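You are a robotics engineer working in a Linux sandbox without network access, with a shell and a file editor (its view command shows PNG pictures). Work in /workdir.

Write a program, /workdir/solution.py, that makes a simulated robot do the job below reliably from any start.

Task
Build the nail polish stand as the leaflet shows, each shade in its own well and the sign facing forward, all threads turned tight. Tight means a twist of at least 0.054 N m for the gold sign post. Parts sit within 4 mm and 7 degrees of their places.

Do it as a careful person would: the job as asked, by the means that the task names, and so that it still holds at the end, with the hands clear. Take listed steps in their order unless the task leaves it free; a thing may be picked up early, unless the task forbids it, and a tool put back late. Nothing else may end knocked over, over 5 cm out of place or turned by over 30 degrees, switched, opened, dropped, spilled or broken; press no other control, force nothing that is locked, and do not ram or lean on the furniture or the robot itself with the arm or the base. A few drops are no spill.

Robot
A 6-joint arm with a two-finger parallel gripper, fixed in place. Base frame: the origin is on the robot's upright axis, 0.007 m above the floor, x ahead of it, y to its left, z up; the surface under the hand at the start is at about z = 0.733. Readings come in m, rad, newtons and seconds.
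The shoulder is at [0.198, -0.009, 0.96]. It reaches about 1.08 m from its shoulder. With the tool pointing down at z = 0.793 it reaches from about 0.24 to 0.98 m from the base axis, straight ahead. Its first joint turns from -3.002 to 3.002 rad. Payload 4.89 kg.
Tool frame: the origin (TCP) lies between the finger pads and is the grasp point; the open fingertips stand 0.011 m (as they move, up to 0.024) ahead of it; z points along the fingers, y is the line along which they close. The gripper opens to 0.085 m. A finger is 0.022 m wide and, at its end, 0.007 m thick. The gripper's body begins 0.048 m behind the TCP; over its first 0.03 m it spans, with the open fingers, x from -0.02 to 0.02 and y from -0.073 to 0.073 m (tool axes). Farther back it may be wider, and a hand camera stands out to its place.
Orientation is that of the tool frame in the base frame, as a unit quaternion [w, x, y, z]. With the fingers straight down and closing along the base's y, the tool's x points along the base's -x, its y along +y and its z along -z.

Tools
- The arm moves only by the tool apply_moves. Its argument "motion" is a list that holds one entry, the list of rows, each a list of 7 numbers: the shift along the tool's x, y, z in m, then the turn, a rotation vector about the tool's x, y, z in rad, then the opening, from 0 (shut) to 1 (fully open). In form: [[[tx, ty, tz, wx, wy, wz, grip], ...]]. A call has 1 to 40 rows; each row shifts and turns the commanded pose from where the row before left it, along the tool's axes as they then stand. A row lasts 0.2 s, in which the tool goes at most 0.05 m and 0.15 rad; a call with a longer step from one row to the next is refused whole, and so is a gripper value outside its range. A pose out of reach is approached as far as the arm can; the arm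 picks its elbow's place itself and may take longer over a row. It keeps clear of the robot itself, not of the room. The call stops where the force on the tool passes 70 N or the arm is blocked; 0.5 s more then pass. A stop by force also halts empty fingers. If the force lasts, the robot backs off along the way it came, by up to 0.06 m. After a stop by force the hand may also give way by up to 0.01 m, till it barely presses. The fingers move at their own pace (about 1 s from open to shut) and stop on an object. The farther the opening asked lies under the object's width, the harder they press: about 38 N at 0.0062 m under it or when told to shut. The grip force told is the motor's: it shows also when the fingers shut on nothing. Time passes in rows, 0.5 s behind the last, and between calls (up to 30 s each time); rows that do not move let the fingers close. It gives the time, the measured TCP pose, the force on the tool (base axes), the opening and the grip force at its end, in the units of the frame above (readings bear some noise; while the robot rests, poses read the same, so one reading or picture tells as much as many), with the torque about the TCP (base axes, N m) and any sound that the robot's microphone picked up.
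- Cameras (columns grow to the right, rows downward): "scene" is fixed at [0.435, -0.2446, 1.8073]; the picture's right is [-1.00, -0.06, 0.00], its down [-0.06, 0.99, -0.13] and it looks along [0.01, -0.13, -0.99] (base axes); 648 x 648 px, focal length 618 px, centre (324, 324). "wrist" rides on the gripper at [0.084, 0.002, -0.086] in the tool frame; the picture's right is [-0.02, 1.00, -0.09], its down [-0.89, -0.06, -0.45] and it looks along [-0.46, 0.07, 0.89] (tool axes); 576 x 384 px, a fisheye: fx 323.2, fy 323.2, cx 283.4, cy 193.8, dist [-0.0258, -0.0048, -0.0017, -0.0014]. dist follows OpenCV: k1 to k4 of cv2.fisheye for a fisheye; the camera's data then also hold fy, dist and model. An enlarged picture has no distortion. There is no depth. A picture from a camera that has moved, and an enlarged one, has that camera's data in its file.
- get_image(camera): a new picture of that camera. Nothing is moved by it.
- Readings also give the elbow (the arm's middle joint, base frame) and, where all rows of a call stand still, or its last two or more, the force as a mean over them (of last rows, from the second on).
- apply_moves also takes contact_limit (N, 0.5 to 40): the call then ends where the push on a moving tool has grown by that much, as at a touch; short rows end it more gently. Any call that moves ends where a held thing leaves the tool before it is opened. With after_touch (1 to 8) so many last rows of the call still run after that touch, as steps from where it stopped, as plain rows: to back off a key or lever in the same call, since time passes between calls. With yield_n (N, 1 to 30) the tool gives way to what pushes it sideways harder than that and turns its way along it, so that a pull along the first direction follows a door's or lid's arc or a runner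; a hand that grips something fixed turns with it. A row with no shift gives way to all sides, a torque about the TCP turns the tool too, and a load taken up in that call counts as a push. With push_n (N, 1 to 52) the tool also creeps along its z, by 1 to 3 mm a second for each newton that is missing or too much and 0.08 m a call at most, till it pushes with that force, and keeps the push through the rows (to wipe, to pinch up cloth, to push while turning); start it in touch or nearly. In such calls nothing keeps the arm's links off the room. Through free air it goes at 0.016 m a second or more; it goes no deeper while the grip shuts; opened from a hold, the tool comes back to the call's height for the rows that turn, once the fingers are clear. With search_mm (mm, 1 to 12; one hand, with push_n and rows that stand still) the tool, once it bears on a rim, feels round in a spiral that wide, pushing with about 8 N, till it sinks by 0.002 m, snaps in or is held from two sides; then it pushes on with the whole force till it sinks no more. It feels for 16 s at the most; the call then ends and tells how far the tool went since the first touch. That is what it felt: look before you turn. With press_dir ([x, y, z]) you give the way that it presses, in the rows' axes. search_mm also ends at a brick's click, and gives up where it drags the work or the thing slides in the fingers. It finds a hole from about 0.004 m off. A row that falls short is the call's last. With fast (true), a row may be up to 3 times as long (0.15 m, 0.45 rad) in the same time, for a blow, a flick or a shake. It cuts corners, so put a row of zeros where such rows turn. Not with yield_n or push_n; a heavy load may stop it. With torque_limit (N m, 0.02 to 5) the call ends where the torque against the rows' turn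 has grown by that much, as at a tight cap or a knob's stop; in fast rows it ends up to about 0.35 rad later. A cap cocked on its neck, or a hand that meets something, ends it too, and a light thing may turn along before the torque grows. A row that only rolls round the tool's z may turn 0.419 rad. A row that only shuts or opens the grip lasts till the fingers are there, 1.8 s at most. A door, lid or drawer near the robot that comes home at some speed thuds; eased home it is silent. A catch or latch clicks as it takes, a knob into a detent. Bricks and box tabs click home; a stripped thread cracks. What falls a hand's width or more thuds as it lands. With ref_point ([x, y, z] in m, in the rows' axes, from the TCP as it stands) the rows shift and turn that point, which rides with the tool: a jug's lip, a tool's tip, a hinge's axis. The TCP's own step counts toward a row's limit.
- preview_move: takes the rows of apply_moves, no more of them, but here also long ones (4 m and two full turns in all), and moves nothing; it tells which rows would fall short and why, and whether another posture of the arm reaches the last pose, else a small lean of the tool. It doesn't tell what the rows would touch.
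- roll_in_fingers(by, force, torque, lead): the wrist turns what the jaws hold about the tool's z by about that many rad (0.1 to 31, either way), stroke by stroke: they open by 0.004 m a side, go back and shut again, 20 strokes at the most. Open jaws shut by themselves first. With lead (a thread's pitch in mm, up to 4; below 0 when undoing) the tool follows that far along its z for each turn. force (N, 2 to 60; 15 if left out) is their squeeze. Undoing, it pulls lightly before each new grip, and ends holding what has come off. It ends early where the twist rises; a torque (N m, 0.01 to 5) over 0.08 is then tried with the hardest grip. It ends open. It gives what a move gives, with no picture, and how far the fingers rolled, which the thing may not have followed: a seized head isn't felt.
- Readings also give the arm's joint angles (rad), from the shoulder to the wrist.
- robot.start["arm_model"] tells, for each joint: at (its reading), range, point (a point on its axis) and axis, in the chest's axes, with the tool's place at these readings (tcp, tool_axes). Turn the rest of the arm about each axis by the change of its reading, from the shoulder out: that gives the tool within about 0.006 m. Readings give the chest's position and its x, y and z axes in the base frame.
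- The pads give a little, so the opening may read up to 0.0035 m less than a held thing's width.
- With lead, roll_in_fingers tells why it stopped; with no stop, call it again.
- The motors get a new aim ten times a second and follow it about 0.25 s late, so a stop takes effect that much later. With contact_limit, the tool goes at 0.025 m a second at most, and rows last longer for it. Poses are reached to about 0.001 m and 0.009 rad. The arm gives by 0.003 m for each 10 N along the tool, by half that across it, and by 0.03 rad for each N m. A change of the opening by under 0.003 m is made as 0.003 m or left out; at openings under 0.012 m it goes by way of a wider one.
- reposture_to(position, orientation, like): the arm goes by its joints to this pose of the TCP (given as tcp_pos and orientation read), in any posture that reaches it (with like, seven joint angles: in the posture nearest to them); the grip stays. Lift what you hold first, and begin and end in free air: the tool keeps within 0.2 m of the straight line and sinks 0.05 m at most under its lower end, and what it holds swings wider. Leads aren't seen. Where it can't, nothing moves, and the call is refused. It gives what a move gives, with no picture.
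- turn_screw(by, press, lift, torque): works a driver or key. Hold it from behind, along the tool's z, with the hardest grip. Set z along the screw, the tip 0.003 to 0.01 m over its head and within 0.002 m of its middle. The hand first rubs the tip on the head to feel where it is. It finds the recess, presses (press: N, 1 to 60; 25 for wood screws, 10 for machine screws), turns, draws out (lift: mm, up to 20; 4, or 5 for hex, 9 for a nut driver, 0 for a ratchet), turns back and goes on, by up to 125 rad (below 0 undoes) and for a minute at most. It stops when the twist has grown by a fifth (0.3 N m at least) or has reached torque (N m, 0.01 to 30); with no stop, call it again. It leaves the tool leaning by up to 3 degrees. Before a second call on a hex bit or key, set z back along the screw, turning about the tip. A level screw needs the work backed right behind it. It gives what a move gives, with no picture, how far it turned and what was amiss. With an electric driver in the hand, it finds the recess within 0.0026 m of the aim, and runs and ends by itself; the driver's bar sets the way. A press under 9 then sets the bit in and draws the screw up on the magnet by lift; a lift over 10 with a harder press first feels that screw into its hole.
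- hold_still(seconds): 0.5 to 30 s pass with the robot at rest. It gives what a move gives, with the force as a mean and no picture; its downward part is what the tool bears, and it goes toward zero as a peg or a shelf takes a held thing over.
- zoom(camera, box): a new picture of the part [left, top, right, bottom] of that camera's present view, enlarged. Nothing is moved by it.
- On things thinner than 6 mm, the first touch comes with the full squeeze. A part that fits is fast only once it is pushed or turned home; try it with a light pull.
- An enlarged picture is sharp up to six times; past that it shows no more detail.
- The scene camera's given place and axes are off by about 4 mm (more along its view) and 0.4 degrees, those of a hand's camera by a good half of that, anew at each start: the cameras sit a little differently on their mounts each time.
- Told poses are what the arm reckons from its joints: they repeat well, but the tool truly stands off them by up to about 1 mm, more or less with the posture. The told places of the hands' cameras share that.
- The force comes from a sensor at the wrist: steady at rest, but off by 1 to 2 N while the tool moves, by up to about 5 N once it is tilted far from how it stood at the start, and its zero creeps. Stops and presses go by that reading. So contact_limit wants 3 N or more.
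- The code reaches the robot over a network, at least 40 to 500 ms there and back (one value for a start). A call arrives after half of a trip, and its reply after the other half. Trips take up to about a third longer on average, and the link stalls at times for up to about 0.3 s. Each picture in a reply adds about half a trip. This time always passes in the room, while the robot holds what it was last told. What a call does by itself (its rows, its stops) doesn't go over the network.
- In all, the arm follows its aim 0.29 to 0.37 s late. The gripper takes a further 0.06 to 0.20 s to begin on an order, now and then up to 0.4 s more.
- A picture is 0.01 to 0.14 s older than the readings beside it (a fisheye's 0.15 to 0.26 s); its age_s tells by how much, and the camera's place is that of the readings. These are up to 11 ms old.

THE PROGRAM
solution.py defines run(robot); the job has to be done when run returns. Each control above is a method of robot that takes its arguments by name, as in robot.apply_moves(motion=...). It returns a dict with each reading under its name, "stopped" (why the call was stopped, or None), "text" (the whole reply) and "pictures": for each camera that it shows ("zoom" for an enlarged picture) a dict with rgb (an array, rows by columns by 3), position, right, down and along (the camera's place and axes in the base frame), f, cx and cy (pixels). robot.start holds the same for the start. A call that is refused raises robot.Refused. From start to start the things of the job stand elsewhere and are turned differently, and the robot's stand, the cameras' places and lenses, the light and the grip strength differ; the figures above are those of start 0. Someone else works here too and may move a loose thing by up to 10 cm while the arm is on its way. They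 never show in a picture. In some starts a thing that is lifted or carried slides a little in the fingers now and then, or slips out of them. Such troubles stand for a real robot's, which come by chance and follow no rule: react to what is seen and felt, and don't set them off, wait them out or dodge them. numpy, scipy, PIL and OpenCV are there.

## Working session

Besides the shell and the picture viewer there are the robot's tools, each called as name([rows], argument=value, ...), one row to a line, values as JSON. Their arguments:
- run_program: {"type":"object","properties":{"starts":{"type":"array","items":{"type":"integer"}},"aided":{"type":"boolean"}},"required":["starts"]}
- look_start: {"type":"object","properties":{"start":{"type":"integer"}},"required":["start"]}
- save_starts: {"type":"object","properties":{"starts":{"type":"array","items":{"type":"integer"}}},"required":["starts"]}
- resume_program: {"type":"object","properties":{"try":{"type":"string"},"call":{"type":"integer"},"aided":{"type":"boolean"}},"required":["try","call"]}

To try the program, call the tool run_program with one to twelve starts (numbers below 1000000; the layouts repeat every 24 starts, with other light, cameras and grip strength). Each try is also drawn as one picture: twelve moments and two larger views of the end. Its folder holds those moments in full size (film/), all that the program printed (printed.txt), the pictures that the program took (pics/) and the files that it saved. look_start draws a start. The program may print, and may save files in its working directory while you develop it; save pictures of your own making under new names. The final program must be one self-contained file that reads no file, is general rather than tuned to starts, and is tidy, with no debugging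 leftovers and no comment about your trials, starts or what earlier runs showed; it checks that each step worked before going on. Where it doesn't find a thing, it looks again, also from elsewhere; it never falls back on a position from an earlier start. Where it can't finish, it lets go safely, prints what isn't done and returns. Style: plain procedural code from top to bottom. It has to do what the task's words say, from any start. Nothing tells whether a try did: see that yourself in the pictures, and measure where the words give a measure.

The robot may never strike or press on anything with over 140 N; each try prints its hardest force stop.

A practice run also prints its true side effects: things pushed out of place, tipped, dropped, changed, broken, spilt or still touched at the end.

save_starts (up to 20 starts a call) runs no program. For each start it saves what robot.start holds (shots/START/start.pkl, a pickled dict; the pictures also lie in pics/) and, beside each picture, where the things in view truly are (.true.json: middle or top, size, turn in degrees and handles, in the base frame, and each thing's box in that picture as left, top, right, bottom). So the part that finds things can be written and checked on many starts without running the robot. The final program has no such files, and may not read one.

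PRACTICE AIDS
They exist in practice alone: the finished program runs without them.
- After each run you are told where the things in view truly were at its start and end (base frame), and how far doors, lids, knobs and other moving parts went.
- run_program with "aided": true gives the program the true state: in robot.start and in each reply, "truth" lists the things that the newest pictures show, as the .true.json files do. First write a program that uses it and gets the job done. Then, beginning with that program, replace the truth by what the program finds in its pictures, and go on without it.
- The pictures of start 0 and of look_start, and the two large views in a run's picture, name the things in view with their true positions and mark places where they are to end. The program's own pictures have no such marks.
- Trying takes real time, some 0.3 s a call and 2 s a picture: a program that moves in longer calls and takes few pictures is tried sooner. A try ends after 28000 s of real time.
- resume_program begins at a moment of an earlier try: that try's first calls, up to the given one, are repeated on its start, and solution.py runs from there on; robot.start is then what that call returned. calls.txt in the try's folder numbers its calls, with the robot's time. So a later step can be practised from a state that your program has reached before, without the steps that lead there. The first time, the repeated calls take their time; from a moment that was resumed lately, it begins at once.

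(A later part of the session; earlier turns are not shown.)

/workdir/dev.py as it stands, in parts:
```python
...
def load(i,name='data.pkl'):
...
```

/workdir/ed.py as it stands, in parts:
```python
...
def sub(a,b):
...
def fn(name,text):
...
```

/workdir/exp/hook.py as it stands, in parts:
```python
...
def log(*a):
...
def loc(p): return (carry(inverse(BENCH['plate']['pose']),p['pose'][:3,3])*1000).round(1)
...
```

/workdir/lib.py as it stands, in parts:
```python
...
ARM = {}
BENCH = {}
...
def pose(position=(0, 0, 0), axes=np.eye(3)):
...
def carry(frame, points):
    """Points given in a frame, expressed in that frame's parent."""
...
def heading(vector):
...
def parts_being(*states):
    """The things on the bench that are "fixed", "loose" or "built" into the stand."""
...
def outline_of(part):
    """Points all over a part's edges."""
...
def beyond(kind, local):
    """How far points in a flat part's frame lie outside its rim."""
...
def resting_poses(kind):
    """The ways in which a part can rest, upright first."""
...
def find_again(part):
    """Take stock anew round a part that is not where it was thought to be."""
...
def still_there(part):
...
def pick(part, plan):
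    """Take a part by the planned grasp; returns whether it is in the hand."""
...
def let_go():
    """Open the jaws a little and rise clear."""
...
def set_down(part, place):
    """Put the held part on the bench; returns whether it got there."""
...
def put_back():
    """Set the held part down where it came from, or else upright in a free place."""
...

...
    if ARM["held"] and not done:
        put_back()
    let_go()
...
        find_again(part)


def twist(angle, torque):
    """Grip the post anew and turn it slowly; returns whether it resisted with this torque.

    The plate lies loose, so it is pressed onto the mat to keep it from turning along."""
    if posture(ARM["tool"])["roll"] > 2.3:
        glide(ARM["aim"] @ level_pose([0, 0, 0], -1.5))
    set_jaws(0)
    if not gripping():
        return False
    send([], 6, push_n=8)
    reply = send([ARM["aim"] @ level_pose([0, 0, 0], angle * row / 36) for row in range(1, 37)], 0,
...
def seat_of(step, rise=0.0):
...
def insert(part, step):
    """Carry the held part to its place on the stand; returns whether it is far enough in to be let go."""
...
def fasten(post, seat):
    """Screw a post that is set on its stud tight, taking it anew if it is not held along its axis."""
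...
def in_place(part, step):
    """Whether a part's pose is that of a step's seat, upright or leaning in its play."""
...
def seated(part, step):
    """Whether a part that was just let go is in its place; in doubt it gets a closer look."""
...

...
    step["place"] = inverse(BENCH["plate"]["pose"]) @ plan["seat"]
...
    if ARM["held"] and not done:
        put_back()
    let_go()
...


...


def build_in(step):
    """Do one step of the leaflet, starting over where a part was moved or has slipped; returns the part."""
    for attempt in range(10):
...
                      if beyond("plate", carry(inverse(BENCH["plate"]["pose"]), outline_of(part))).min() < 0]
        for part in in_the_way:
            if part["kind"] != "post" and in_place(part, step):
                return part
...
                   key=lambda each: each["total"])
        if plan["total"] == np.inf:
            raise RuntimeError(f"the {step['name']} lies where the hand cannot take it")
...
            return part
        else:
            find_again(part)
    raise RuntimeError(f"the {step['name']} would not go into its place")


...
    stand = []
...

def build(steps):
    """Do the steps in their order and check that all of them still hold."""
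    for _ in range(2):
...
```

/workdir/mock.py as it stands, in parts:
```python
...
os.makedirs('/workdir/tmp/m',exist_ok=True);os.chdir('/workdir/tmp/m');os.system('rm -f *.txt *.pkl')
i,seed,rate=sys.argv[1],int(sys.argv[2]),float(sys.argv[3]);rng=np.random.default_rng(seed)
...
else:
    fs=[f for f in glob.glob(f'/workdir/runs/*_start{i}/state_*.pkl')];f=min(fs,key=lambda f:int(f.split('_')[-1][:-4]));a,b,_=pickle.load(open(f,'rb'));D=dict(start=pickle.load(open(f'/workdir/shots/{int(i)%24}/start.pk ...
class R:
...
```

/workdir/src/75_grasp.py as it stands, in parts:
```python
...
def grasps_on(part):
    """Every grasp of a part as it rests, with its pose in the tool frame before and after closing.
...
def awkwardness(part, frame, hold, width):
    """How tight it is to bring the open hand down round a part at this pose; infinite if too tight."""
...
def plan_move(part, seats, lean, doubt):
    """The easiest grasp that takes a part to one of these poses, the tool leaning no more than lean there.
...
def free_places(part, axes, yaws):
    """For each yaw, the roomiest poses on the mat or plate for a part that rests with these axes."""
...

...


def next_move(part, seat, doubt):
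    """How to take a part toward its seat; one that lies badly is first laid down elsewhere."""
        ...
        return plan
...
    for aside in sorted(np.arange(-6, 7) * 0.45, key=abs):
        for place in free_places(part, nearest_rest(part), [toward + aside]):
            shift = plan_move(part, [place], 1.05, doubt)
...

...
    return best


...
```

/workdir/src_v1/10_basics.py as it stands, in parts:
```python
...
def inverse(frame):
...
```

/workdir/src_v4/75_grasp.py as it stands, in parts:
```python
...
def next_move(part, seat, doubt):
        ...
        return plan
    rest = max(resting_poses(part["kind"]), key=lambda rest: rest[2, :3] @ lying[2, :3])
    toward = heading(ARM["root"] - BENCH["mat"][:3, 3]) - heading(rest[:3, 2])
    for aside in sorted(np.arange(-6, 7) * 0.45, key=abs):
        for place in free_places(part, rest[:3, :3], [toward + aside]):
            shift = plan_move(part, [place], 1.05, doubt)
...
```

```bash
cd /workdir && cat > tmp/p11.py <<'EOF'
from ed import *
sub('''def next_move(''','''def nearest_rest(part):
    """The axes of the level resting pose that is most like the part's own."""
    return max(resting_poses(part["kind"]), key=lambda rest: rest[2, :3] @ part["pose"][2, :3])[:3, :3]


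def next_move(''')
sub('''    rest = max(resting_poses(part["kind"]), key=lambda rest: rest[2, :3] @ lying[2, :3])
    toward = heading(ARM["root"] - BENCH["mat"][:3, 3]) - heading(rest[:3, 2])''','''    toward = heading(ARM["root"] - BENCH["mat"][:3, 3]) - heading(nearest_rest(part)[:, 2])''')
sub('free_places(part, rest[:3, :3], [toward + aside])','free_places(part, nearest_rest(part), [toward + aside])')
p='src/75_grasp.py';s=open(p).read().rstrip('\n')+'''


def taking_cost(part, frame):
    """The cost of the easiest grasp of a part at this pose."""
    best = np.inf
    for grasp in sorted(grasps_on(part), key=lambda grasp: grasp["cost"]):
        if grasp["cost"] < best:
            best = min(best, grasp["cost"] + awkwardness(part, frame, grasp["take"], grasp["across"] + 0.009))
    return best


def plan_early(part, stand, doubt):
    """How to bring a part nearer now, if these parts of the stand would be in the arm's way later."""
    now, bench, places = taking_cost(part, part["pose"]), BENCH["parts"], []
    BENCH["parts"] = bench + stand
    if taking_cost(part, part["pose"]) > max(0.8, now + 0.1):
        places = [place for place in free_places(part, nearest_rest(part), np.arange(24) * np.pi / 12)
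                  if taking_cost(part, place) < 0.6]
    BENCH["parts"] = bench
    return plan_move(part, places, 1.05, doubt)
''';open(p,'w').write(s)
sub('''def twist(angle''','''def relocate(part, plan):
    """Set a part down in another place on the bench, and see where it has come to rest."""
    done = pick(part, plan) and set_down(part, plan["seat"])
    if ARM["held"] and not done:
        put_back()
    let_go()
    if not (done and still_there(part)):
        find_again(part)


def twist(angle''')
fn('build_in','''
def fit_in(part, plan, step):
    """Take a part to its place on the stand; returns whether it is seen to sit there."""
    step["place"] = inverse(BENCH["plate"]["pose"]) @ plan["seat"]
    done = pick(part, plan) and insert(part, step) and (part["kind"] != "post" or fasten(part, seat_of(step)))
    if ARM["held"] and not done:
        put_back()
    let_go()
    return done and seated(part, step)


def parts_for(step):
    return [part for part in parts_being("loose") if part["name"] == step["name"]]


def build_in(step):
    """Do one step of the leaflet, starting over where a part was moved or has slipped; returns the part."""
    for attempt in range(10):
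        in_the_way = [part for part in parts_for(step)
                      if beyond("plate", carry(inverse(BENCH["plate"]["pose"]), outline_of(part))).min() < 0]
        for part in in_the_way:
            if part["kind"] != "post" and in_place(part, step):
                return part
        plan = min((next_move(part, seat_of(step), attempt) for part in in_the_way or parts_for(step)),
                   key=lambda each: each["total"])
        if plan["total"] == np.inf:
            raise RuntimeError(f"the {step['name']} lies where the hand cannot take it")
        part = plan["part"]
        log("STEP", step["label"], attempt, loc(part), plan["final"], "cost %.2f total %.2f spare %.3f" % (plan["cost"], plan["total"], plan["open"] - plan["width"]), "" if plan["final"] else loc(dict(pose=plan["seat"])))  # dev
        if not plan["final"]:
            relocate(part, plan)
        elif fit_in(part, plan, step):
            return part
        else:
            find_again(part)
    raise RuntimeError(f"the {step['name']} would not go into its place")


def fetch_early(steps):
    """Bring nearer the far parts that the arm could not reach past the stand when their turn comes."""
    stand = []
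    for step in steps:
        for attempt in range(3):
            plan = min((plan_early(part, stand, attempt) for part in parts_for(step)),
                       key=lambda each: each["total"])
            if plan["total"] == np.inf:
                break
            log("STEP", "early " + step["label"], attempt, loc(plan["part"]), "cost %.2f total %.2f" % (plan["cost"], plan["total"]), loc(dict(pose=plan["seat"])))  # dev
            relocate(plan["part"], plan)
        stand.append(dict(parts_for(step)[0], state="built", pose=seat_of(step)))
''')
sub('''        build(steps)
''','''        fetch_early(steps)
        build(steps)
''')
EOF
PYTHONPATH=. python3 tmp/p11.py; ./build.sh exp/hook.py; python3 undef.py
python3 - <<'EOF'
s=open('/workdir/mock.py').read()
s=s.replace("i,seed,rate=int(sys.argv[1]),","i,seed,rate=sys.argv[1],")
s=s.replace("D=load(i);a,b=pickle.load(open(f'/workdir/data/bench{i}.pkl','rb'))","""if os.path.exists(f'/workdir/data/bench{i}.pkl'): D=load(i);a,b=pickle.load(open(f'/workdir/data/bench{i}.pkl','rb'))
else:
    fs=[f for f in glob.glob(f'/workdir/runs/*_start{i}/state_*.pkl')];f=min(fs,key=lambda f:int(f.split('_')[-1][:-4]));a,b,_=pickle.load(open(f,'rb'));D=dict(start=pickle.load(open(f'/workdir/shots/{int(i)%24}/start.pkl','rb')))""")
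open('/workdir/mock.py','w').write(s)
EOF
export OMP_NUM_THREADS=1 OPENBLAS_NUM_THREADS=1; for i in 36 40 46 47 27 29 32 33 39 0 1 2 4 9 10 15 16 17 20 22 23; do echo -n "$i: "; python3 mock.py $i 0 0 2>&1 | tr '\n' ' ' | cut -c1-200; echo; grep "early\|False" tmp/m/log.txt | cut -c1-140; done
```

```text
36: 0 The stand is built. sim time 917.7786021692125 calls 273 

[30 97s] STEP early green bottle 0 [-354.1   58.2  -15.6] cost 0.60 total 0.64 [-180.    20.   -15.6]
[37 125s]     pressed [ 0.  -0.  -2.5  0.  -0.   0. ] [0, 0, 0] False
[39 130s] STEP early sign 0 [-232.   156.1  -28.2] cost 0.75 total 1.44 [-301.6  -11.3  -15.6]
[47 157s]     pressed [-0.  -0.  -2.5  0.  -0.  -0. ] [0, 0, 0] False
[57 188s]     pressed [ 0.  -0.  -2.5  0.   0.   0. ] [0, 0, 0] False
[76 330s]     pressed [ 0.  -0.  -2.5 -0.   0.   0. ] [0, 0, 0] False
[95 474s]     pressed [-0.  -0.  -2.5 -0.   0.  -0. ] [0, 0, 0] False
[105 503s]     pressed [-0.  -0.  -2.5 -0.   0.  -0. ] [0, 0, 0] False
[115 528s]     pressed [ 0.   0.  -2.5 -0.   0.   0. ] [0, 0, 0] False
[125 553s]     pressed [-0.  -0.  -2.5 -0.   0.   0. ] [0, 0, 0] False
[135 581s]     pressed [ 0.   0.  -2.5  0.  -0.  -0. ] [0, 0, 0] False
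[145 608s]     pressed [ 0.  -0.  -2.5 -0.  -0.  -0. ] [0, 0, 0] False
[155 631s]     pressed [-0.  -0.  -2.5 -0.  -0.   0. ] [0, 0, 0] False
[165 656s]     pressed [-0.  -0.  -2.5  0.  -0.  -0. ] [0, 0, 0] False
[175 680s]     pressed [-0.  -0.  -2.5 -0.   0.  -0. ] [0, 0, 0] False
[185 704s]     pressed [ 0.  -0.  -2.5 -0.   0.  -0. ] [0, 0, 0] False
[195 728s]     pressed [-0.  -0.  -2.5 -0.   0.  -0. ] [0, 0, 0] False
[205 751s]     pressed [-0.  -0.  -2.5  0.  -0.   0. ] [0, 0, 0] False
[215 773s]     pressed [ 0.  -0.  -2.5  0.  -0.  -0. ] [0, 0, 0] False
[225 795s]     pressed [ 0.  -0.  -2.5  0.  -0.  -0. ] [0, 0, 0] False
[235 819s]     pressed [-0.  -0.  -2.5 -0.   0.  -0. ] [0, 0, 0] False
[245 845s]     pressed [ 0.  -0.  -2.5  0.  -0.   0. ] [0, 0, 0] False
[255 867s]     pressed [-0.  -0.  -2.5 -0.   0.  -0. ] [0, 0, 0] False
[265 895s]     pressed [-0.  -0.  -2.5  0.   0.   0. ] [0, 0, 0] False
40: 0 The stand is built. sim time 893.4601420426388 calls 264 

[30 93s] STEP early sign 0 [-269.8  115.   -15.7] cost 1.10 total 1.23 [-241.1  -38.2  -15.7]
[37 121s]     pressed [-0.   0.  -2.5  0.   0.   0. ] [0, 0, 0] False
[48 152s]     pressed [-0.   0.  -2.5 -0.   0.   0. ] [0, 0, 0] False
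[67 296s]     pressed [-0.   0.  -2.5  0.  -0.  -0. ] [0, 0, 0] False
[86 440s]     pressed [-0.   0.  -2.5 -0.   0.   0. ] [0, 0, 0] False
[96 468s]     pressed [-0.   0.  -2.5 -0.   0.   0. ] [0, 0, 0] False
[106 494s]     pressed [ 0.  -0.  -2.5 -0.   0.  -0. ] [0, 0, 0] False
[116 519s]     pressed [-0.   0.  -2.5 -0.   0.   0. ] [0, 0, 0] False
[126 547s]     pressed [ 0.  -0.  -2.5 -0.   0.  -0. ] [0, 0, 0] False
[136 572s]     pressed [-0.   0.  -2.5 -0.   0.   0. ] [0, 0, 0] False
[146 596s]     pressed [ 0.   0.  -2.5  0.  -0.  -0. ] [0, 0, 0] False
[156 621s]     pressed [-0.   0.  -2.5 -0.  -0.  -0. ] [0, 0, 0] False
[166 647s]     pressed [ 0.   0.  -2.5 -0.  -0.  -0. ] [0, 0, 0] False
[176 669s]     pressed [-0.   0.  -2.5 -0.  -0.   0. ] [0, 0, 0] False
[186 691s]     pressed [-0.   0.  -2.5 -0.   0.   0. ] [0, 0, 0] False
[196 717s]     pressed [-0.  -0.  -2.5 -0.   0.  -0. ] [0, 0, 0] False
[206 743s]     pressed [-0.   0.  -2.5 -0.  -0.   0. ] [0, 0, 0] False
[216 766s]     pressed [-0.   0.  -2.5 -0.  -0.   0. ] [0, 0, 0] False
[226 788s]     pressed [-0.   0.  -2.5 -0.  -0.  -0. ] [0, 0, 0] False
[236 813s]     pressed [-0.  -0.  -2.5  0.  -0.   0. ] [0, 0, 0] False
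[246 840s]     pressed [-0.   0.  -2.5 -0.  -0.   0. ] [0, 0, 0] False
[256 867s]     pressed [-0.   0.  -2.5  0.  -0.  -0. ] [0, 0, 0] False
46: 0 The stand is built. sim time 846.3729513171911 calls 255 

[39 117s]     pressed [-0.  -0.  -2.5 -0.  -0.  -0. ] [0, 0, 0] False
[58 260s]     pressed [-0.  -0.  -2.5 -0.  -0.   0. ] [0, 0, 0] False
[77 404s]     pressed [-0.  -0.  -2.5  0.  -0.   0. ] [0, 0, 0] False
[87 432s]     pressed [-0.  -0.  -2.5  0.  -0.  -0. ] [0, 0, 0] False
[97 458s]     pressed [-0.  -0.  -2.5 -0.   0.   0. ] [0, 0, 0] False
[107 483s]     pressed [ 0.   0.  -2.5  0.  -0.   0. ] [0, 0, 0] False
[117 509s]     pressed [ 0.   0.  -2.5  0.  -0.   0. ] [0, 0, 0] False
[127 532s]     pressed [-0.  -0.  -2.5  0.  -0.  -0. ] [0, 0, 0] False
[137 558s]     pressed [-0.  -0.  -2.5  0.  -0.  -0. ] [0, 0, 0] False
[147 582s]     pressed [-0.  -0.  -2.5  0.  -0.   0. ] [0, 0, 0] False
[157 606s]     pressed [-0.  -0.  -2.5 -0.  -0.   0. ] [0, 0, 0] False
[167 632s]     pressed [ 0.  -0.  -2.5  0.  -0.   0. ] [0, 0, 0] False
[177 655s]     pressed [ 0.  -0.  -2.5  0.  -0.   0. ] [0, 0, 0] False
[187 677s]     pressed [ 0.  -0.  -2.5  0.  -0.  -0. ] [0, 0, 0] False
[197 698s]     pressed [-0.  -0.  -2.5 -0.  -0.  -0. ] [0, 0, 0] False
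[207 723s]     pressed [-0.  -0.  -2.5 -0.  -0.  -0. ] [0, 0, 0] False
[217 748s]     pressed [ 0.  -0.  -2.5 -0.   0.   0. ] [0, 0, 0] False
[227 770s]     pressed [ 0.  -0.  -2.5  0.  -0.  -0. ] [0, 0, 0] False
[237 793s]     pressed [-0.  -0.  -2.5  0.  -0.  -0. ] [0, 0, 0] False
[247 820s]     pressed [-0.  -0.  -2.5 -0.   0.  -0. ] [0, 0, 0] False
47: 0 The stand is built. sim time 903.9380363077614 calls 274 

[38 115s]     pressed [ 0.  -0.  -2.5  0.  -0.  -0. ] [0, 0, 0] False
[57 257s]     pressed [-0.  -0.  -2.5 -0.  -0.   0. ] [0, 0, 0] False
[76 401s]     pressed [ 0.  -0.  -2.5 -0.  -0.   0. ] [0, 0, 0] False
[86 430s]     pressed [ 0.  -0.  -2.5 -0.  -0.   0. ] [0, 0, 0] False
[96 455s]     pressed [ 0.  -0.  -2.5  0.   0.  -0. ] [0, 0, 0] False
[106 480s]     pressed [-0.   0.  -2.5 -0.  -0.  -0. ] [0, 0, 0] False
[116 508s]     pressed [-0.   0.  -2.5 -0.  -0.  -0. ] [0, 0, 0] False
[126 535s]     pressed [ 0.  -0.  -2.5  0.   0.  -0. ] [0, 0, 0] False
[136 557s]     pressed [ 0.  -0.  -2.5  0.   0.  -0. ] [0, 0, 0] False
[146 581s]     pressed [-0.  -0.  -2.5 -0.  -0.   0. ] [0, 0, 0] False
[156 605s]     pressed [ 0.  -0.  -2.5  0.   0.  -0. ] [0, 0, 0] False
[166 627s]     pressed [ 0.  -0.  -2.5 -0.  -0.   0. ] [0, 0, 0] False
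[176 649s]     pressed [ 0.  -0.  -2.5 -0.  -0.   0. ] [0, 0, 0] False
[186 672s]     pressed [ 0.  -0.  -2.5 -0.  -0.   0. ] [0, 0, 0] False
[196 698s]     pressed [-0.   0.  -2.5 -0.   0.   0. ] [0, 0, 0] False
[206 723s]     pressed [ 0.  -0.  -2.5 -0.  -0.   0. ] [0, 0, 0] False
[216 745s]     pressed [ 0.  -0.  -2.5  0.  -0.   0. ] [0, 0, 0] False
[226 770s]     pressed [ 0.  -0.  -2.5 -0.  -0.   0. ] [0, 0, 0] False
[236 794s]     pressed [ 0.  -0.  -2.5 -0.  -0.   0. ] [0, 0, 0] False
[238 798s] STEP sign 0 [  4.9 175.   -8.5] False cost 0.00 total 6.53 spare 0.016 [-286.7  -50.    -3.6]
[246 825s]     pressed [-0.  -2.5  0.  -0.  -0.  -0. ] [0, 0, 0] False
[248 829s] STEP sign 1 [-286.7  -50.    -3.6] False cost 0.76 total 3.90 spare 0.016 [ 239.9 -128.   -15. ]
[256 851s]     pressed [ 0.  -0.  -2.5  0.   0.  -0. ] [0, 0, 0] False
[266 877s]     pressed [ 0.  -0.  -2.5 -0.  -0.   0. ] [0, 0, 0] False
27: 0 The stand is built. sim time 855.3528160660684 calls 255 

[39 117s]     pressed [ 0.  -0.  -2.5 -0.  -0.   0. ] [0, 0, 0] False
[58 260s]     pressed [-0.  -0.  -2.5 -0.   0.  -0. ] [0, 0, 0] False
[77 404s]     pressed [-0.  -0.  -2.5 -0.  -0.   0. ] [0, 0, 0] False
[87 433s]     pressed [-0.  -0.  -2.5 -0.  -0.   0. ] [0, 0, 0] False
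[97 458s]     pressed [-0.  -0.  -2.5  0.   0.  -0. ] [0, 0, 0] False
[107 484s]     pressed [-0.  -0.  -2.5  0.  -0.  -0. ] [0, 0, 0] False
[117 512s]     pressed [-0.  -0.  -2.5 -0.   0.  -0. ] [0, 0, 0] False
[127 539s]     pressed [-0.  -0.  -2.5 -0.  -0.   0. ] [0, 0, 0] False
[137 562s]     pressed [-0.  -0.  -2.5  0.   0.  -0. ] [0, 0, 0] False
[147 587s]     pressed [-0.  -0.  -2.5 -0.   0.   0. ] [0, 0, 0] False
[157 614s]     pressed [-0.  -0.  -2.5 -0.  -0.   0. ] [0, 0, 0] False
[167 636s]     pressed [-0.  -0.  -2.5 -0.   0.   0. ] [0, 0, 0] False
[177 660s]     pressed [ 0.  -0.  -2.5 -0.  -0.   0. ] [0, 0, 0] False
[187 685s]     pressed [-0.  -0.  -2.5  0.  -0.   0. ] [0, 0, 0] False
[197 710s]     pressed [-0.  -0.  -2.5  0.  -0.   0. ] [0, 0, 0] False
[207 736s]     pressed [ 0.  -0.  -2.5 -0.  -0.   0. ] [0, 0, 0] False
[217 759s]     pressed [-0.  -0.  -2.5 -0.   0.  -0. ] [0, 0, 0] False
[227 780s]     pressed [-0.  -0.  -2.5  0.   0.  -0. ] [0, 0, 0] False
[237 802s]     pressed [-0.  -0.  -2.5 -0.  -0.   0. ] [0, 0, 0] False
[247 829s]     pressed [-0.  -0.  -2.5  0.   0.  -0. ] [0, 0, 0] False
29: 0 The stand is built. sim time 849.4322261577684 calls 254 

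[38 117s]     pressed [-0.  -0.  -2.5 -0.  -0.  -0. ] [0, 0, 0] False
[57 259s]     pressed [-0.  -0.  -2.5 -0.  -0.  -0. ] [0, 0, 0] False
[76 403s]     pressed [-0.  -0.  -2.5 -0.  -0.  -0. ] [0, 0, 0] False
[86 432s]     pressed [-0.  -0.  -2.5 -0.  -0.  -0. ] [0, 0, 0] False
[96 457s]     pressed [-0.  -0.  -2.5  0.   0.   0. ] [0, 0, 0] False
[106 482s]     pressed [-0.  -0.  -2.5  0.   0.  -0. ] [0, 0, 0] False
[116 507s]     pressed [ 0.   0.  -2.5  0.   0.  -0. ] [0, 0, 0] False
[126 532s]     pressed [-0.  -0.  -2.5 -0.  -0.  -0. ] [0, 0, 0] False
[136 558s]     pressed [ 0.  -0.  -2.5 -0.   0.   0. ] [0, 0, 0] False
[146 581s]     pressed [-0.  -0.  -2.5  0.   0.   0. ] [0, 0, 0] False
[156 605s]     pressed [ 0.  -0.  -2.5 -0.  -0.  -0. ] [0, 0, 0] False
[166 627s]     pressed [ 0.  -0.  -2.5 -0.  -0.  -0. ] [0, 0, 0] False
[176 651s]     pressed [-0.   0.  -2.5 -0.   0.  -0. ] [0, 0, 0] False
[186 676s]     pressed [-0.  -0.  -2.5 -0.  -0.  -0. ] [0, 0, 0] False
[196 701s]     pressed [ 0.  -0.  -2.5 -0.  -0.  -0. ] [0, 0, 0] False
[206 725s]     pressed [ 0.  -0.  -2.5 -0.  -0.  -0. ] [0, 0, 0] False
[216 748s]     pressed [-0.  -0.  -2.5 -0.   0.  -0. ] [0, 0, 0] False
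[226 770s]     pressed [ 0.  -0.  -2.5 -0.  -0.  -0. ] [0, 0, 0] False
[236 796s]     pressed [-0.  -0.  -2.5 -0.   0.  -0. ] [0, 0, 0] False
[246 823s]     pressed [-0.  -0.  -2.5  0.   0.   0. ] [0, 0, 0] False
32: 0 The stand is built. sim time 863.5793345284724 calls 262 

[38 117s]     pressed [-0.   0.  -2.5 -0.  -0.  -0. ] [0, 0, 0] False
[61 268s]     pressed [-0.   0.  -2.5 -0.   0.   0. ] [0, 0, 0] False
[84 421s]     pressed [-0.   0.  -2.5  0.   0.  -0. ] [0, 0, 0] False
[94 448s]     pressed [-0.   0.  -2.5  0.   0.  -0. ] [0, 0, 0] False
[104 474s]     pressed [ 0.  -0.  -2.5  0.   0.   0. ] [0, 0, 0] False
[114 498s]     pressed [ 0.  -0.  -2.5  0.   0.   0. ] [0, 0, 0] False
[124 526s]     pressed [-0.   0.  -2.5  0.   0.  -0. ] [0, 0, 0] False
[134 551s]     pressed [-0.   0.  -2.5  0.   0.   0. ] [0, 0, 0] False
[144 576s]     pressed [-0.   0.  -2.5 -0.  -0.  -0. ] [0, 0, 0] False
[154 601s]     pressed [-0.   0.  -2.5  0.   0.  -0. ] [0, 0, 0] False
[164 626s]     pressed [-0.   0.  -2.5 -0.  -0.  -0. ] [0, 0, 0] False
[174 648s]     pressed [-0.   0.  -2.5  0.   0.   0. ] [0, 0, 0] False
[184 670s]     pressed [-0.   0.  -2.5  0.   0.   0. ] [0, 0, 0] False
[194 695s]     pressed [-0.   0.  -2.5 -0.  -0.   0. ] [0, 0, 0] False
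[204 717s]     pressed [-0.   0.  -2.5 -0.  -0.   0. ] [0, 0, 0] False
[214 738s]     pressed [-0.   0.  -2.5  0.   0.  -0. ] [0, 0, 0] False
[224 760s]     pressed [-0.   0.  -2.5  0.   0.   0. ] [0, 0, 0] False
[234 781s]     pressed [-0.   0.  -2.5  0.   0.  -0. ] [0, 0, 0] False
[244 807s]     pressed [-0.   0.  -2.5 -0.  -0.  -0. ] [0, 0, 0] False
[254 837s]     pressed [-0.   0.  -2.5 -0.  -0.  -0. ] [0, 0, 0] False
33: 0 The stand is built. sim time 854.625815555202 calls 254 

[38 120s]     pressed [-0.   0.  -2.5  0.   0.   0. ] [0, 0, 0] False
[57 262s]     pressed [-0.   0.  -2.5 -0.  -0.   0. ] [0, 0, 0] False
[76 407s]     pressed [-0.   0.  -2.5  0.   0.  -0. ] [0, 0, 0] False
[86 435s]     pressed [-0.   0.  -2.5  0.   0.   0. ] [0, 0, 0] False
[96 463s]     pressed [-0.   0.  -2.5 -0.  -0.  -0. ] [0, 0, 0] False
[106 488s]     pressed [-0.   0.  -2.5 -0.  -0.   0. ] [0, 0, 0] False
[116 514s]     pressed [ 0.  -0.  -2.5  0.  -0.  -0. ] [0, 0, 0] False
[126 537s]     pressed [-0.   0.  -2.5  0.  -0.   0. ] [0, 0, 0] False
[136 560s]     pressed [-0.   0.  -2.5 -0.   0.  -0. ] [0, 0, 0] False
[146 587s]     pressed [-0.   0.  -2.5  0.  -0.   0. ] [0, 0, 0] False
[156 612s]     pressed [-0.   0.  -2.5 -0.   0.  -0. ] [0, 0, 0] False
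[166 637s]     pressed [-0.   0.  -2.5 -0.   0.   0. ] [0, 0, 0] False
[176 660s]     pressed [-0.   0.  -2.5 -0.  -0.  -0. ] [0, 0, 0] False
[186 683s]     pressed [-0.   0.  -2.5 -0.   0.  -0. ] [0, 0, 0] False
[196 710s]     pressed [-0.   0.  -2.5 -0.   0.   0. ] [0, 0, 0] False
[206 732s]     pressed [-0.   0.  -2.5  0.  -0.  -0. ] [0, 0, 0] False
[216 754s]     pressed [-0.   0.  -2.5  0.   0.   0. ] [0, 0, 0] False
[226 779s]     pressed [-0.   0.  -2.5  0.  -0.   0. ] [0, 0, 0] False
[236 801s]     pressed [-0.   0.  -2.5 -0.   0.   0. ] [0, 0, 0] False
[246 828s]     pressed [-0.   0.  -2.5 -0.   0.   0. ] [0, 0, 0] False
39: 0 The stand is built. sim time 852.3810404172261 calls 254 

[38 118s]     pressed [ 0.   0.  -2.5 -0.   0.   0. ] [0, 0, 0] False
[57 260s]     pressed [ 0.  -0.  -2.5 -0.  -0.   0. ] [0, 0, 0] False
[76 404s]     pressed [ 0.  -0.  -2.5 -0.  -0.   0. ] [0, 0, 0] False
[86 432s]     pressed [ 0.  -0.  -2.5 -0.  -0.  -0. ] [0, 0, 0] False
[96 459s]     pressed [-0.   0.  -2.5 -0.   0.   0. ] [0, 0, 0] False
[106 486s]     pressed [-0.   0.  -2.5  0.  -0.   0. ] [0, 0, 0] False
[116 511s]     pressed [-0.   0.  -2.5  0.  -0.   0. ] [0, 0, 0] False
[126 535s]     pressed [ 0.  -0.  -2.5  0.   0.  -0. ] [0, 0, 0] False
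[136 560s]     pressed [ 0.   0.  -2.5  0.   0.   0. ] [0, 0, 0] False
[146 584s]     pressed [ 0.  -0.  -2.5  0.   0.  -0. ] [0, 0, 0] False
[156 611s]     pressed [ 0.   0.  -2.5 -0.  -0.  -0. ] [0, 0, 0] False
[166 634s]     pressed [ 0.  -0.  -2.5 -0.   0.   0. ] [0, 0, 0] False
[176 656s]     pressed [ 0.   0.  -2.5  0.   0.   0. ] [0, 0, 0] False
[186 678s]     pressed [ 0.   0.  -2.5 -0.  -0.   0. ] [0, 0, 0] False
[196 700s]     pressed [ 0.   0.  -2.5 -0.  -0.   0. ] [0, 0, 0] False
[206 723s]     pressed [ 0.  -0.  -2.5 -0.  -0.  -0. ] [0, 0, 0] False
[216 747s]     pressed [ 0.   0.  -2.5 -0.  -0.   0. ] [0, 0, 0] False
[226 773s]     pressed [ 0.  -0.  -2.5 -0.  -0.   0. ] [0, 0, 0] False
[236 798s]     pressed [ 0.  -0.  -2.5 -0.  -0.   0. ] [0, 0, 0] False
[246 826s]     pressed [ 0.  -0.  -2.5  0.   0.  -0. ] [0, 0, 0] False
0: 0 The stand is built. sim time 848.0271508514468 calls 254 

[38 118s]     pressed [-0.   0.  -2.5  0.  -0.   0. ] [0, 0, 0] False
[57 260s]     pressed [-0.   0.  -2.5  0.  -0.  -0. ] [0, 0, 0] False
[76 405s]     pressed [-0.   0.  -2.5 -0.  -0.  -0. ] [0, 0, 0] False
[86 434s]     pressed [-0.   0.  -2.5 -0.  -0.  -0. ] [0, 0, 0] False
[96 459s]     pressed [-0.   0.  -2.5  0.   0.   0. ] [0, 0, 0] False
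[106 484s]     pressed [ 0.  -0.  -2.5  0.   0.  -0. ] [0, 0, 0] False
[116 512s]     pressed [ 0.  -0.  -2.5  0.   0.  -0. ] [0, 0, 0] False
[126 537s]     pressed [-0.   0.  -2.5 -0.  -0.  -0. ] [0, 0, 0] False
[136 561s]     pressed [-0.   0.  -2.5  0.   0.   0. ] [0, 0, 0] False
[146 586s]     pressed [-0.   0.  -2.5 -0.  -0.  -0. ] [0, 0, 0] False
[156 609s]     pressed [-0.   0.  -2.5 -0.   0.   0. ] [0, 0, 0] False
< truncated lines 222-269 >
...0, 0, 0] False
[146 582s]     pressed [ 0.   0.  -2.5 -0.  -0.  -0. ] [0, 0, 0] False
[156 605s]     pressed [ 0.   0.  -2.5  0.   0.   0. ] [0, 0, 0] False
[166 629s]     pressed [ 0.   0.  -2.5 -0.  -0.   0. ] [0, 0, 0] False
[176 654s]     pressed [-0.   0.  -2.5  0.  -0.  -0. ] [0, 0, 0] False
[186 676s]     pressed [ 0.   0.  -2.5 -0.   0.   0. ] [0, 0, 0] False
[196 701s]     pressed [ 0.   0.  -2.5 -0.   0.   0. ] [0, 0, 0] False
[206 724s]     pressed [ 0.  -0.  -2.5 -0.   0.   0. ] [0, 0, 0] False
[216 745s]     pressed [ 0.   0.  -2.5 -0.  -0.   0. ] [0, 0, 0] False
[226 767s]     pressed [ 0.   0.  -2.5 -0.  -0.   0. ] [0, 0, 0] False
[236 793s]     pressed [ 0.   0.  -2.5 -0.  -0.   0. ] [0, 0, 0] False
[246 820s]     pressed [ 0.   0.  -2.5  0.   0.  -0. ] [0, 0, 0] False
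4: 0 The stand is built. sim time 872.244119649617 calls 263 

[39 118s]     pressed [-0.   0.  -2.5 -0.  -0.   0. ] [0, 0, 0] False
[62 270s]     pressed [ 0.  -0.  -2.5 -0.   0.   0. ] [0, 0, 0] False
[85 424s]     pressed [-0.  -0.  -2.5  0.  -0.  -0. ] [0, 0, 0] False
[95 452s]     pressed [-0.  -0.  -2.5  0.  -0.  -0. ] [0, 0, 0] False
[105 478s]     pressed [-0.  -0.  -2.5 -0.  -0.   0. ] [0, 0, 0] False
[115 503s]     pressed [-0.  -0.  -2.5 -0.   0.   0. ] [0, 0, 0] False
[125 528s]     pressed [ 0.   0.  -2.5 -0.   0.   0. ] [0, 0, 0] False
[135 552s]     pressed [ 0.  -0.  -2.5  0.  -0.  -0. ] [0, 0, 0] False
[145 575s]     pressed [-0.  -0.  -2.5  0.   0.   0. ] [0, 0, 0] False
[155 599s]     pressed [-0.  -0.  -2.5 -0.  -0.  -0. ] [0, 0, 0] False
[165 626s]     pressed [-0.  -0.  -2.5 -0.  -0.  -0. ] [0, 0, 0] False
[175 651s]     pressed [-0.  -0.  -2.5  0.   0.   0. ] [0, 0, 0] False
[185 673s]     pressed [-0.  -0.  -2.5 -0.  -0.  -0. ] [0, 0, 0] False
[195 697s]     pressed [-0.  -0.  -2.5 -0.  -0.  -0. ] [0, 0, 0] False
[205 721s]     pressed [-0.  -0.  -2.5  0.   0.  -0. ] [0, 0, 0] False
[215 743s]     pressed [ 0.  -0.  -2.5 -0.   0.  -0. ] [0, 0, 0] False
[225 765s]     pressed [-0.  -0.  -2.5 -0.  -0.  -0. ] [0, 0, 0] False
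[235 790s]     pressed [-0.  -0.  -2.5  0.   0.   0. ] [0, 0, 0] False
[245 817s]     pressed [-0.  -0.  -2.5  0.   0.  -0. ] [0, 0, 0] False
[255 846s]     pressed [-0.  -0.  -2.5 -0.   0.   0. ] [0, 0, 0] False
9: 0 The stand is built. sim time 854.0669841204319 calls 254 

[38 120s]     pressed [ 0.  -0.  -2.5 -0.  -0.   0. ] [0, 0, 0] False
[57 262s]     pressed [ 0.   0.  -2.5 -0.  -0.   0. ] [0, 0, 0] False
[76 407s]     pressed [ 0.   0.  -2.5 -0.  -0.   0. ] [0, 0, 0] False
[86 435s]     pressed [ 0.   0.  -2.5 -0.  -0.   0. ] [0, 0, 0] False
[96 463s]     pressed [-0.  -0.  -2.5 -0.  -0.  -0. ] [0, 0, 0] False
[106 488s]     pressed [-0.  -0.  -2.5 -0.  -0.   0. ] [0, 0, 0] False
[116 514s]     pressed [-0.  -0.  -2.5  0.   0.   0. ] [0, 0, 0] False
[126 537s]     pressed [ 0.   0.  -2.5 -0.  -0.  -0. ] [0, 0, 0] False
[136 560s]     pressed [ 0.   0.  -2.5  0.   0.   0. ] [0, 0, 0] False
[146 586s]     pressed [ 0.   0.  -2.5 -0.  -0.  -0. ] [0, 0, 0] False
[156 611s]     pressed [ 0.   0.  -2.5 -0.  -0.  -0. ] [0, 0, 0] False
[166 636s]     pressed [ 0.   0.  -2.5 -0.  -0.  -0. ] [0, 0, 0] False
[176 659s]     pressed [ 0.   0.  -2.5  0.   0.   0. ] [0, 0, 0] False
[186 682s]     pressed [ 0.   0.  -2.5 -0.  -0.   0. ] [0, 0, 0] False
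[196 710s]     pressed [ 0.   0.  -2.5 -0.  -0.  -0. ] [0, 0, 0] False
[206 731s]     pressed [ 0.   0.  -2.5 -0.  -0.   0. ] [0, 0, 0] False
[216 753s]     pressed [ 0.   0.  -2.5 -0.  -0.  -0. ] [0, 0, 0] False
[226 778s]     pressed [ 0.   0.  -2.5  0.   0.  -0. ] [0, 0, 0] False
[236 800s]     pressed [ 0.   0.  -2.5 -0.  -0.   0. ] [0, 0, 0] False
[246 827s]     pressed [ 0.   0.  -2.5  0.   0.   0. ] [0, 0, 0] False
10: 0 The stand is built. sim time 850.798544629373 calls 254 

[38 117s]     pressed [ 0.  -0.  -2.5 -0.  -0.  -0. ] [0, 0, 0] False
[57 260s]     pressed [ 0.  -0.  -2.5 -0.   0.  -0. ] [0, 0, 0] False
[76 405s]     pressed [ 0.  -0.  -2.5 -0.   0.  -0. ] [0, 0, 0] False
[86 433s]     pressed [ 0.  -0.  -2.5 -0.   0.  -0. ] [0, 0, 0] False
[96 459s]     pressed [ 0.  -0.  -2.5  0.  -0.   0. ] [0, 0, 0] False
[106 484s]     pressed [ 0.  -0.  -2.5  0.  -0.   0. ] [0, 0, 0] False
[116 511s]     pressed [ 0.  -0.  -2.5  0.  -0.  -0. ] [0, 0, 0] False
[126 539s]     pressed [ 0.   0.  -2.5 -0.  -0.  -0. ] [0, 0, 0] False
[136 561s]     pressed [ 0.   0.  -2.5 -0.  -0.   0. ] [0, 0, 0] False
[146 586s]     pressed [ 0.  -0.  -2.5  0.   0.  -0. ] [0, 0, 0] False
[156 610s]     pressed [ 0.   0.  -2.5 -0.  -0.  -0. ] [0, 0, 0] False
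[166 636s]     pressed [ 0.   0.  -2.5 -0.  -0.  -0. ] [0, 0, 0] False
[176 658s]     pressed [ 0.  -0.  -2.5 -0.  -0.  -0. ] [0, 0, 0] False
[186 683s]     pressed [ 0.   0.  -2.5 -0.  -0.   0. ] [0, 0, 0] False
[196 707s]     pressed [ 0.   0.  -2.5 -0.  -0.  -0. ] [0, 0, 0] False
[206 731s]     pressed [ 0.   0.  -2.5 -0.  -0.  -0. ] [0, 0, 0] False
[216 753s]     pressed [ 0.  -0.  -2.5 -0.  -0.  -0. ] [0, 0, 0] False
[226 775s]     pressed [ 0.  -0.  -2.5 -0.  -0.   0. ] [0, 0, 0] False
[236 797s]     pressed [ 0.  -0.  -2.5 -0.  -0.  -0. ] [0, 0, 0] False
[246 824s]     pressed [ 0.  -0.  -2.5  0.  -0.   0. ] [0, 0, 0] False
15: 0 The stand is built. sim time 851.9584632317791 calls 254 

[38 118s]     pressed [-0.  -0.  -2.5 -0.  -0.  -0. ] [0, 0, 0] False
[57 260s]     pressed [-0.  -0.  -2.5 -0.  -0.  -0. ] [0, 0, 0] False
[76 404s]     pressed [-0.  -0.  -2.5 -0.  -0.  -0. ] [0, 0, 0] False
[86 432s]     pressed [-0.  -0.  -2.5 -0.  -0.  -0. ] [0, 0, 0] False
[96 459s]     pressed [-0.  -0.  -2.5 -0.   0.   0. ] [0, 0, 0] False
[106 486s]     pressed [ 0.   0.  -2.5 -0.  -0.   0. ] [0, 0, 0] False
[116 511s]     pressed [ 0.   0.  -2.5 -0.  -0.   0. ] [0, 0, 0] False
[126 535s]     pressed [-0.  -0.  -2.5  0.   0.  -0. ] [0, 0, 0] False
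[136 561s]     pressed [-0.  -0.  -2.5 -0.   0.  -0. ] [0, 0, 0] False
[146 585s]     pressed [-0.  -0.  -2.5 -0.   0.   0. ] [0, 0, 0] False
[156 612s]     pressed [-0.  -0.  -2.5  0.  -0.   0. ] [0, 0, 0] False
[166 634s]     pressed [-0.  -0.  -2.5  0.  -0.  -0. ] [0, 0, 0] False
[176 656s]     pressed [-0.  -0.  -2.5  0.  -0.  -0. ] [0, 0, 0] False
[186 678s]     pressed [-0.  -0.  -2.5 -0.   0.  -0. ] [0, 0, 0] False
[196 700s]     pressed [-0.  -0.  -2.5 -0.   0.  -0. ] [0, 0, 0] False
[206 723s]     pressed [-0.  -0.  -2.5 -0.   0.  -0. ] [0, 0, 0] False
[216 748s]     pressed [-0.  -0.  -2.5  0.   0.  -0. ] [0, 0, 0] False
[226 773s]     pressed [-0.  -0.  -2.5  0.  -0.  -0. ] [0, 0, 0] False
[236 798s]     pressed [-0.  -0.  -2.5  0.  -0.  -0. ] [0, 0, 0] False
[246 826s]     pressed [-0.  -0.  -2.5 -0.   0.   0. ] [0, 0, 0] False
16: 0 The stand is built. sim time 895.1912437040711 calls 264 

[30 98s] STEP early sign 0 [-269.3  114.8  -15.7] cost 1.10 total 1.24 [-241.1  -38.2  -15.7]
[37 126s]     pressed [ 0.   0.  -2.5  0.   0.   0. ] [0, 0, 0] False
[48 157s]     pressed [ 0.   0.  -2.5 -0.   0.  -0. ] [0, 0, 0] False
[67 300s]     pressed [ 0.  -0.  -2.5  0.  -0.  -0. ] [0, 0, 0] False
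[86 444s]     pressed [ 0.   0.  -2.5  0.   0.  -0. ] [0, 0, 0] False
[96 473s]     pressed [ 0.   0.  -2.5  0.   0.  -0. ] [0, 0, 0] False
[106 499s]     pressed [-0.  -0.  -2.5  0.   0.   0. ] [0, 0, 0] False
[116 524s]     pressed [ 0.   0.  -2.5  0.   0.  -0. ] [0, 0, 0] False
[126 549s]     pressed [-0.  -0.  -2.5  0.   0.   0. ] [0, 0, 0] False
[136 574s]     pressed [ 0.   0.  -2.5  0.   0.  -0. ] [0, 0, 0] False
[146 598s]     pressed [ 0.   0.  -2.5 -0.  -0.   0. ] [0, 0, 0] False
[156 623s]     pressed [ 0.   0.  -2.5 -0.  -0.   0. ] [0, 0, 0] False
[166 649s]     pressed [ 0.   0.  -2.5  0.   0.   0. ] [0, 0, 0] False
[176 671s]     pressed [ 0.   0.  -2.5  0.   0.  -0. ] [0, 0, 0] False
[186 693s]     pressed [ 0.  -0.  -2.5  0.   0.  -0. ] [0, 0, 0] False
[196 719s]     pressed [ 0.   0.  -2.5  0.  -0.   0. ] [0, 0, 0] False
[206 745s]     pressed [ 0.  -0.  -2.5  0.  -0.  -0. ] [0, 0, 0] False
[216 768s]     pressed [ 0.   0.  -2.5  0.  -0.  -0. ] [0, 0, 0] False
[226 790s]     pressed [ 0.   0.  -2.5  0.  -0.   0. ] [0, 0, 0] False
[236 815s]     pressed [-0.   0.  -2.5  0.   0.  -0. ] [0, 0, 0] False
[246 841s]     pressed [ 0.   0.  -2.5  0.  -0.  -0. ] [0, 0, 0] False
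[256 869s]     pressed [ 0.   0.  -2.5 -0.   0.   0. ] [0, 0, 0] False
17: 0 The stand is built. sim time 904.6019461527892 calls 273 

[39 118s]     pressed [ 0.  -0.  -2.5  0.  -0.  -0. ] [0, 0, 0] False
[58 261s]     pressed [ 0.  -0.  -2.5 -0.   0.   0. ] [0, 0, 0] False
[77 405s]     pressed [ 0.  -0.  -2.5  0.  -0.  -0. ] [0, 0, 0] False
[87 434s]     pressed [ 0.  -0.  -2.5  0.  -0.  -0. ] [0, 0, 0] False
[97 459s]     pressed [ 0.  -0.  -2.5 -0.   0.   0. ] [0, 0, 0] False
[107 484s]     pressed [ 0.  -0.  -2.5 -0.   0.  -0. ] [0, 0, 0] False
[117 512s]     pressed [-0.   0.  -2.5 -0.   0.   0. ] [0, 0, 0] False
[127 536s]     pressed [ 0.  -0.  -2.5  0.  -0.   0. ] [0, 0, 0] False
[137 558s]     pressed [ 0.  -0.  -2.5 -0.   0.  -0. ] [0, 0, 0] False
[147 584s]     pressed [ 0.  -0.  -2.5 -0.   0.   0. ] [0, 0, 0] False
[157 610s]     pressed [ 0.  -0.  -2.5  0.  -0.  -0. ] [0, 0, 0] False
[167 633s]     pressed [ 0.  -0.  -2.5  0.  -0.  -0. ] [0, 0, 0] False
[177 654s]     pressed [ 0.  -0.  -2.5  0.  -0.  -0. ] [0, 0, 0] False
[187 680s]     pressed [ 0.  -0.  -2.5  0.   0.  -0. ] [0, 0, 0] False
[197 701s]     pressed [ 0.  -0.  -2.5  0.  -0.   0. ] [0, 0, 0] False
[207 725s]     pressed [ 0.  -0.  -2.5  0.  -0.  -0. ] [0, 0, 0] False
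[217 746s]     pressed [ 0.  -0.  -2.5 -0.   0.   0. ] [0, 0, 0] False
[227 771s]     pressed [ 0.  -0.  -2.5  0.  -0.  -0. ] [0, 0, 0] False
[237 796s]     pressed [ 0.  -0.  -2.5 -0.   0.   0. ] [0, 0, 0] False
[239 799s] STEP sign 0 [-51.4 147.  -16.2] False cost 0.15 total 6.46 spare 0.016 [257.4 -76.2  -3.7]
[246 824s]     pressed [ 0.  -2.5  0.   0.  -0.   0. ] [0, 0, 0] False
[248 828s] STEP sign 1 [257.4 -76.2  -3.7] False cost 0.76 total 4.03 spare 0.016 [ 270.2 -127.9  -15.5]
[255 852s]     pressed [-0.   0.  -2.5 -0.   0.   0. ] [0, 0, 0] False
[265 879s]     pressed [ 0.  -0.  -2.5  0.  -0.  -0. ] [0, 0, 0] False
20: 0 The stand is built. sim time 848.4956526835207 calls 254 

[38 118s]     pressed [-0.   0.  -2.5  0.   0.  -0. ] [0, 0, 0] False
[57 260s]     pressed [-0.   0.  -2.5  0.  -0.  -0. ] [0, 0, 0] False
[76 404s]     pressed [-0.   0.  -2.5  0.  -0.  -0. ] [0, 0, 0] False
[86 432s]     pressed [-0.   0.  -2.5  0.  -0.  -0. ] [0, 0, 0] False
[96 458s]     pressed [ 0.  -0.  -2.5  0.  -0.   0. ] [0, 0, 0] False
[106 485s]     pressed [ 0.  -0.  -2.5  0.  -0.   0. ] [0, 0, 0] False
[116 511s]     pressed [ 0.  -0.  -2.5  0.   0.   0. ] [0, 0, 0] False
[126 535s]     pressed [-0.   0.  -2.5  0.   0.  -0. ] [0, 0, 0] False
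[136 558s]     pressed [-0.   0.  -2.5 -0.   0.   0. ] [0, 0, 0] False
[146 583s]     pressed [-0.   0.  -2.5 -0.  -0.   0. ] [0, 0, 0] False
[156 607s]     pressed [-0.   0.  -2.5  0.  -0.  -0. ] [0, 0, 0] False
[166 633s]     pressed [-0.   0.  -2.5  0.   0.   0. ] [0, 0, 0] False
[176 655s]     pressed [-0.   0.  -2.5  0.   0.  -0. ] [0, 0, 0] False
[186 677s]     pressed [-0.   0.  -2.5  0.  -0.  -0. ] [0, 0, 0] False
[196 703s]     pressed [-0.  -0.  -2.5  0.   0.  -0. ] [0, 0, 0] False
[206 725s]     pressed [-0.   0.  -2.5  0.   0.  -0. ] [0, 0, 0] False
[216 749s]     pressed [-0.   0.  -2.5  0.   0.   0. ] [0, 0, 0] False
[226 773s]     pressed [-0.   0.  -2.5  0.  -0.  -0. ] [0, 0, 0] False
[236 795s]     pressed [-0.   0.  -2.5  0.   0.  -0. ] [0, 0, 0] False
[246 822s]     pressed [-0.   0.  -2.5  0.   0.  -0. ] [0, 0, 0] False
22: 0 The stand is built. sim time 848.972070253028 calls 255 

[39 117s]     pressed [-0.   0.  -2.5 -0.  -0.  -0. ] [0, 0, 0] False
[58 260s]     pressed [-0.   0.  -2.5  0.  -0.   0. ] [0, 0, 0] False
[77 404s]     pressed [-0.   0.  -2.5 -0.  -0.  -0. ] [0, 0, 0] False
[87 432s]     pressed [-0.   0.  -2.5 -0.  -0.  -0. ] [0, 0, 0] False
[97 458s]     pressed [-0.   0.  -2.5  0.   0.   0. ] [0, 0, 0] False
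[107 483s]     pressed [ 0.  -0.  -2.5 -0.  -0.   0. ] [0, 0, 0] False
[117 511s]     pressed [ 0.  -0.  -2.5 -0.  -0.   0. ] [0, 0, 0] False
[127 535s]     pressed [-0.   0.  -2.5 -0.  -0.  -0. ] [0, 0, 0] False
[137 561s]     pressed [-0.   0.  -2.5 -0.  -0.   0. ] [0, 0, 0] False
[147 585s]     pressed [-0.   0.  -2.5  0.  -0.   0. ] [0, 0, 0] False
[157 609s]     pressed [ 0.   0.  -2.5 -0.   0.  -0. ] [0, 0, 0] False
[167 635s]     pressed [-0.  -0.  -2.5 -0.   0.  -0. ] [0, 0, 0] False
[177 658s]     pressed [-0.   0.  -2.5  0.   0.  -0. ] [0, 0, 0] False
[187 680s]     pressed [-0.   0.  -2.5 -0.  -0.  -0. ] [0, 0, 0] False
[197 701s]     pressed [-0.   0.  -2.5 -0.  -0.  -0. ] [0, 0, 0] False
[207 725s]     pressed [-0.   0.  -2.5 -0.  -0.   0. ] [0, 0, 0] False
[217 750s]     pressed [-0.   0.  -2.5 -0.  -0.  -0. ] [0, 0, 0] False
[227 773s]     pressed [-0.   0.  -2.5 -0.  -0.  -0. ] [0, 0, 0] False
[237 796s]     pressed [-0.   0.  -2.5 -0.  -0.  -0. ] [0, 0, 0] False
[247 822s]     pressed [-0.   0.  -2.5  0.   0.   0. ] [0, 0, 0] False
23: 0 The stand is built. sim time 908.5637065986894 calls 274 

[38 117s]     pressed [-0.  -0.  -2.5 -0.   0.   0. ] [0, 0, 0] False
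[57 259s]     pressed [-0.  -0.  -2.5 -0.  -0.  -0. ] [0, 0, 0] False
[76 402s]     pressed [-0.  -0.  -2.5 -0.  -0.   0. ] [0, 0, 0] False
[86 431s]     pressed [-0.  -0.  -2.5 -0.  -0.   0. ] [0, 0, 0] False
[96 456s]     pressed [-0.  -0.  -2.5  0.   0.  -0. ] [0, 0, 0] False
[106 481s]     pressed [ 0.   0.  -2.5 -0.  -0.   0. ] [0, 0, 0] False
[116 509s]     pressed [ 0.   0.  -2.5 -0.  -0.   0. ] [0, 0, 0] False
[126 536s]     pressed [-0.  -0.  -2.5 -0.  -0.  -0. ] [0, 0, 0] False
[136 558s]     pressed [-0.  -0.  -2.5 -0.  -0.   0. ] [0, 0, 0] False
[146 582s]     pressed [-0.  -0.  -2.5 -0.   0.   0. ] [0, 0, 0] False
[156 606s]     pressed [ 0.  -0.  -2.5  0.   0.  -0. ] [0, 0, 0] False
[166 628s]     pressed [-0.  -0.  -2.5 -0.   0.   0. ] [0, 0, 0] False
[176 650s]     pressed [-0.  -0.  -2.5 -0.   0.   0. ] [0, 0, 0] False
[186 673s]     pressed [-0.  -0.  -2.5 -0.   0.   0. ] [0, 0, 0] False
[196 699s]     pressed [-0.   0.  -2.5  0.   0.   0. ] [0, 0, 0] False
[206 724s]     pressed [-0.  -0.  -2.5 -0.   0.   0. ] [0, 0, 0] False
[216 746s]     pressed [-0.  -0.  -2.5  0.  -0.  -0. ] [0, 0, 0] False
[226 772s]     pressed [-0.  -0.  -2.5 -0.   0.   0. ] [0, 0, 0] False
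[236 796s]     pressed [-0.  -0.  -2.5 -0.   0.   0. ] [0, 0, 0] False
[238 799s] STEP sign 0 [  4.6 171.4  -8.2] False cost 0.15 total 6.41 spare 0.016 [-286.7  -50.    -3.6]
[246 829s]     pressed [-0.  -2.5 -0.  -0.  -0.   0. ] [0, 0, 0] False
[248 833s] STEP sign 1 [-286.7  -50.    -3.6] False cost 0.76 total 3.90 spare 0.016 [ 239.9 -128.   -15. ]
[256 855s]     pressed [ 0.   0.  -2.5 -0.  -0.  -0. ] [0, 0, 0] False
[266 882s]     pressed [-0.  -0.  -2.5  0.   0.   0. ] [0, 0, 0] False
```

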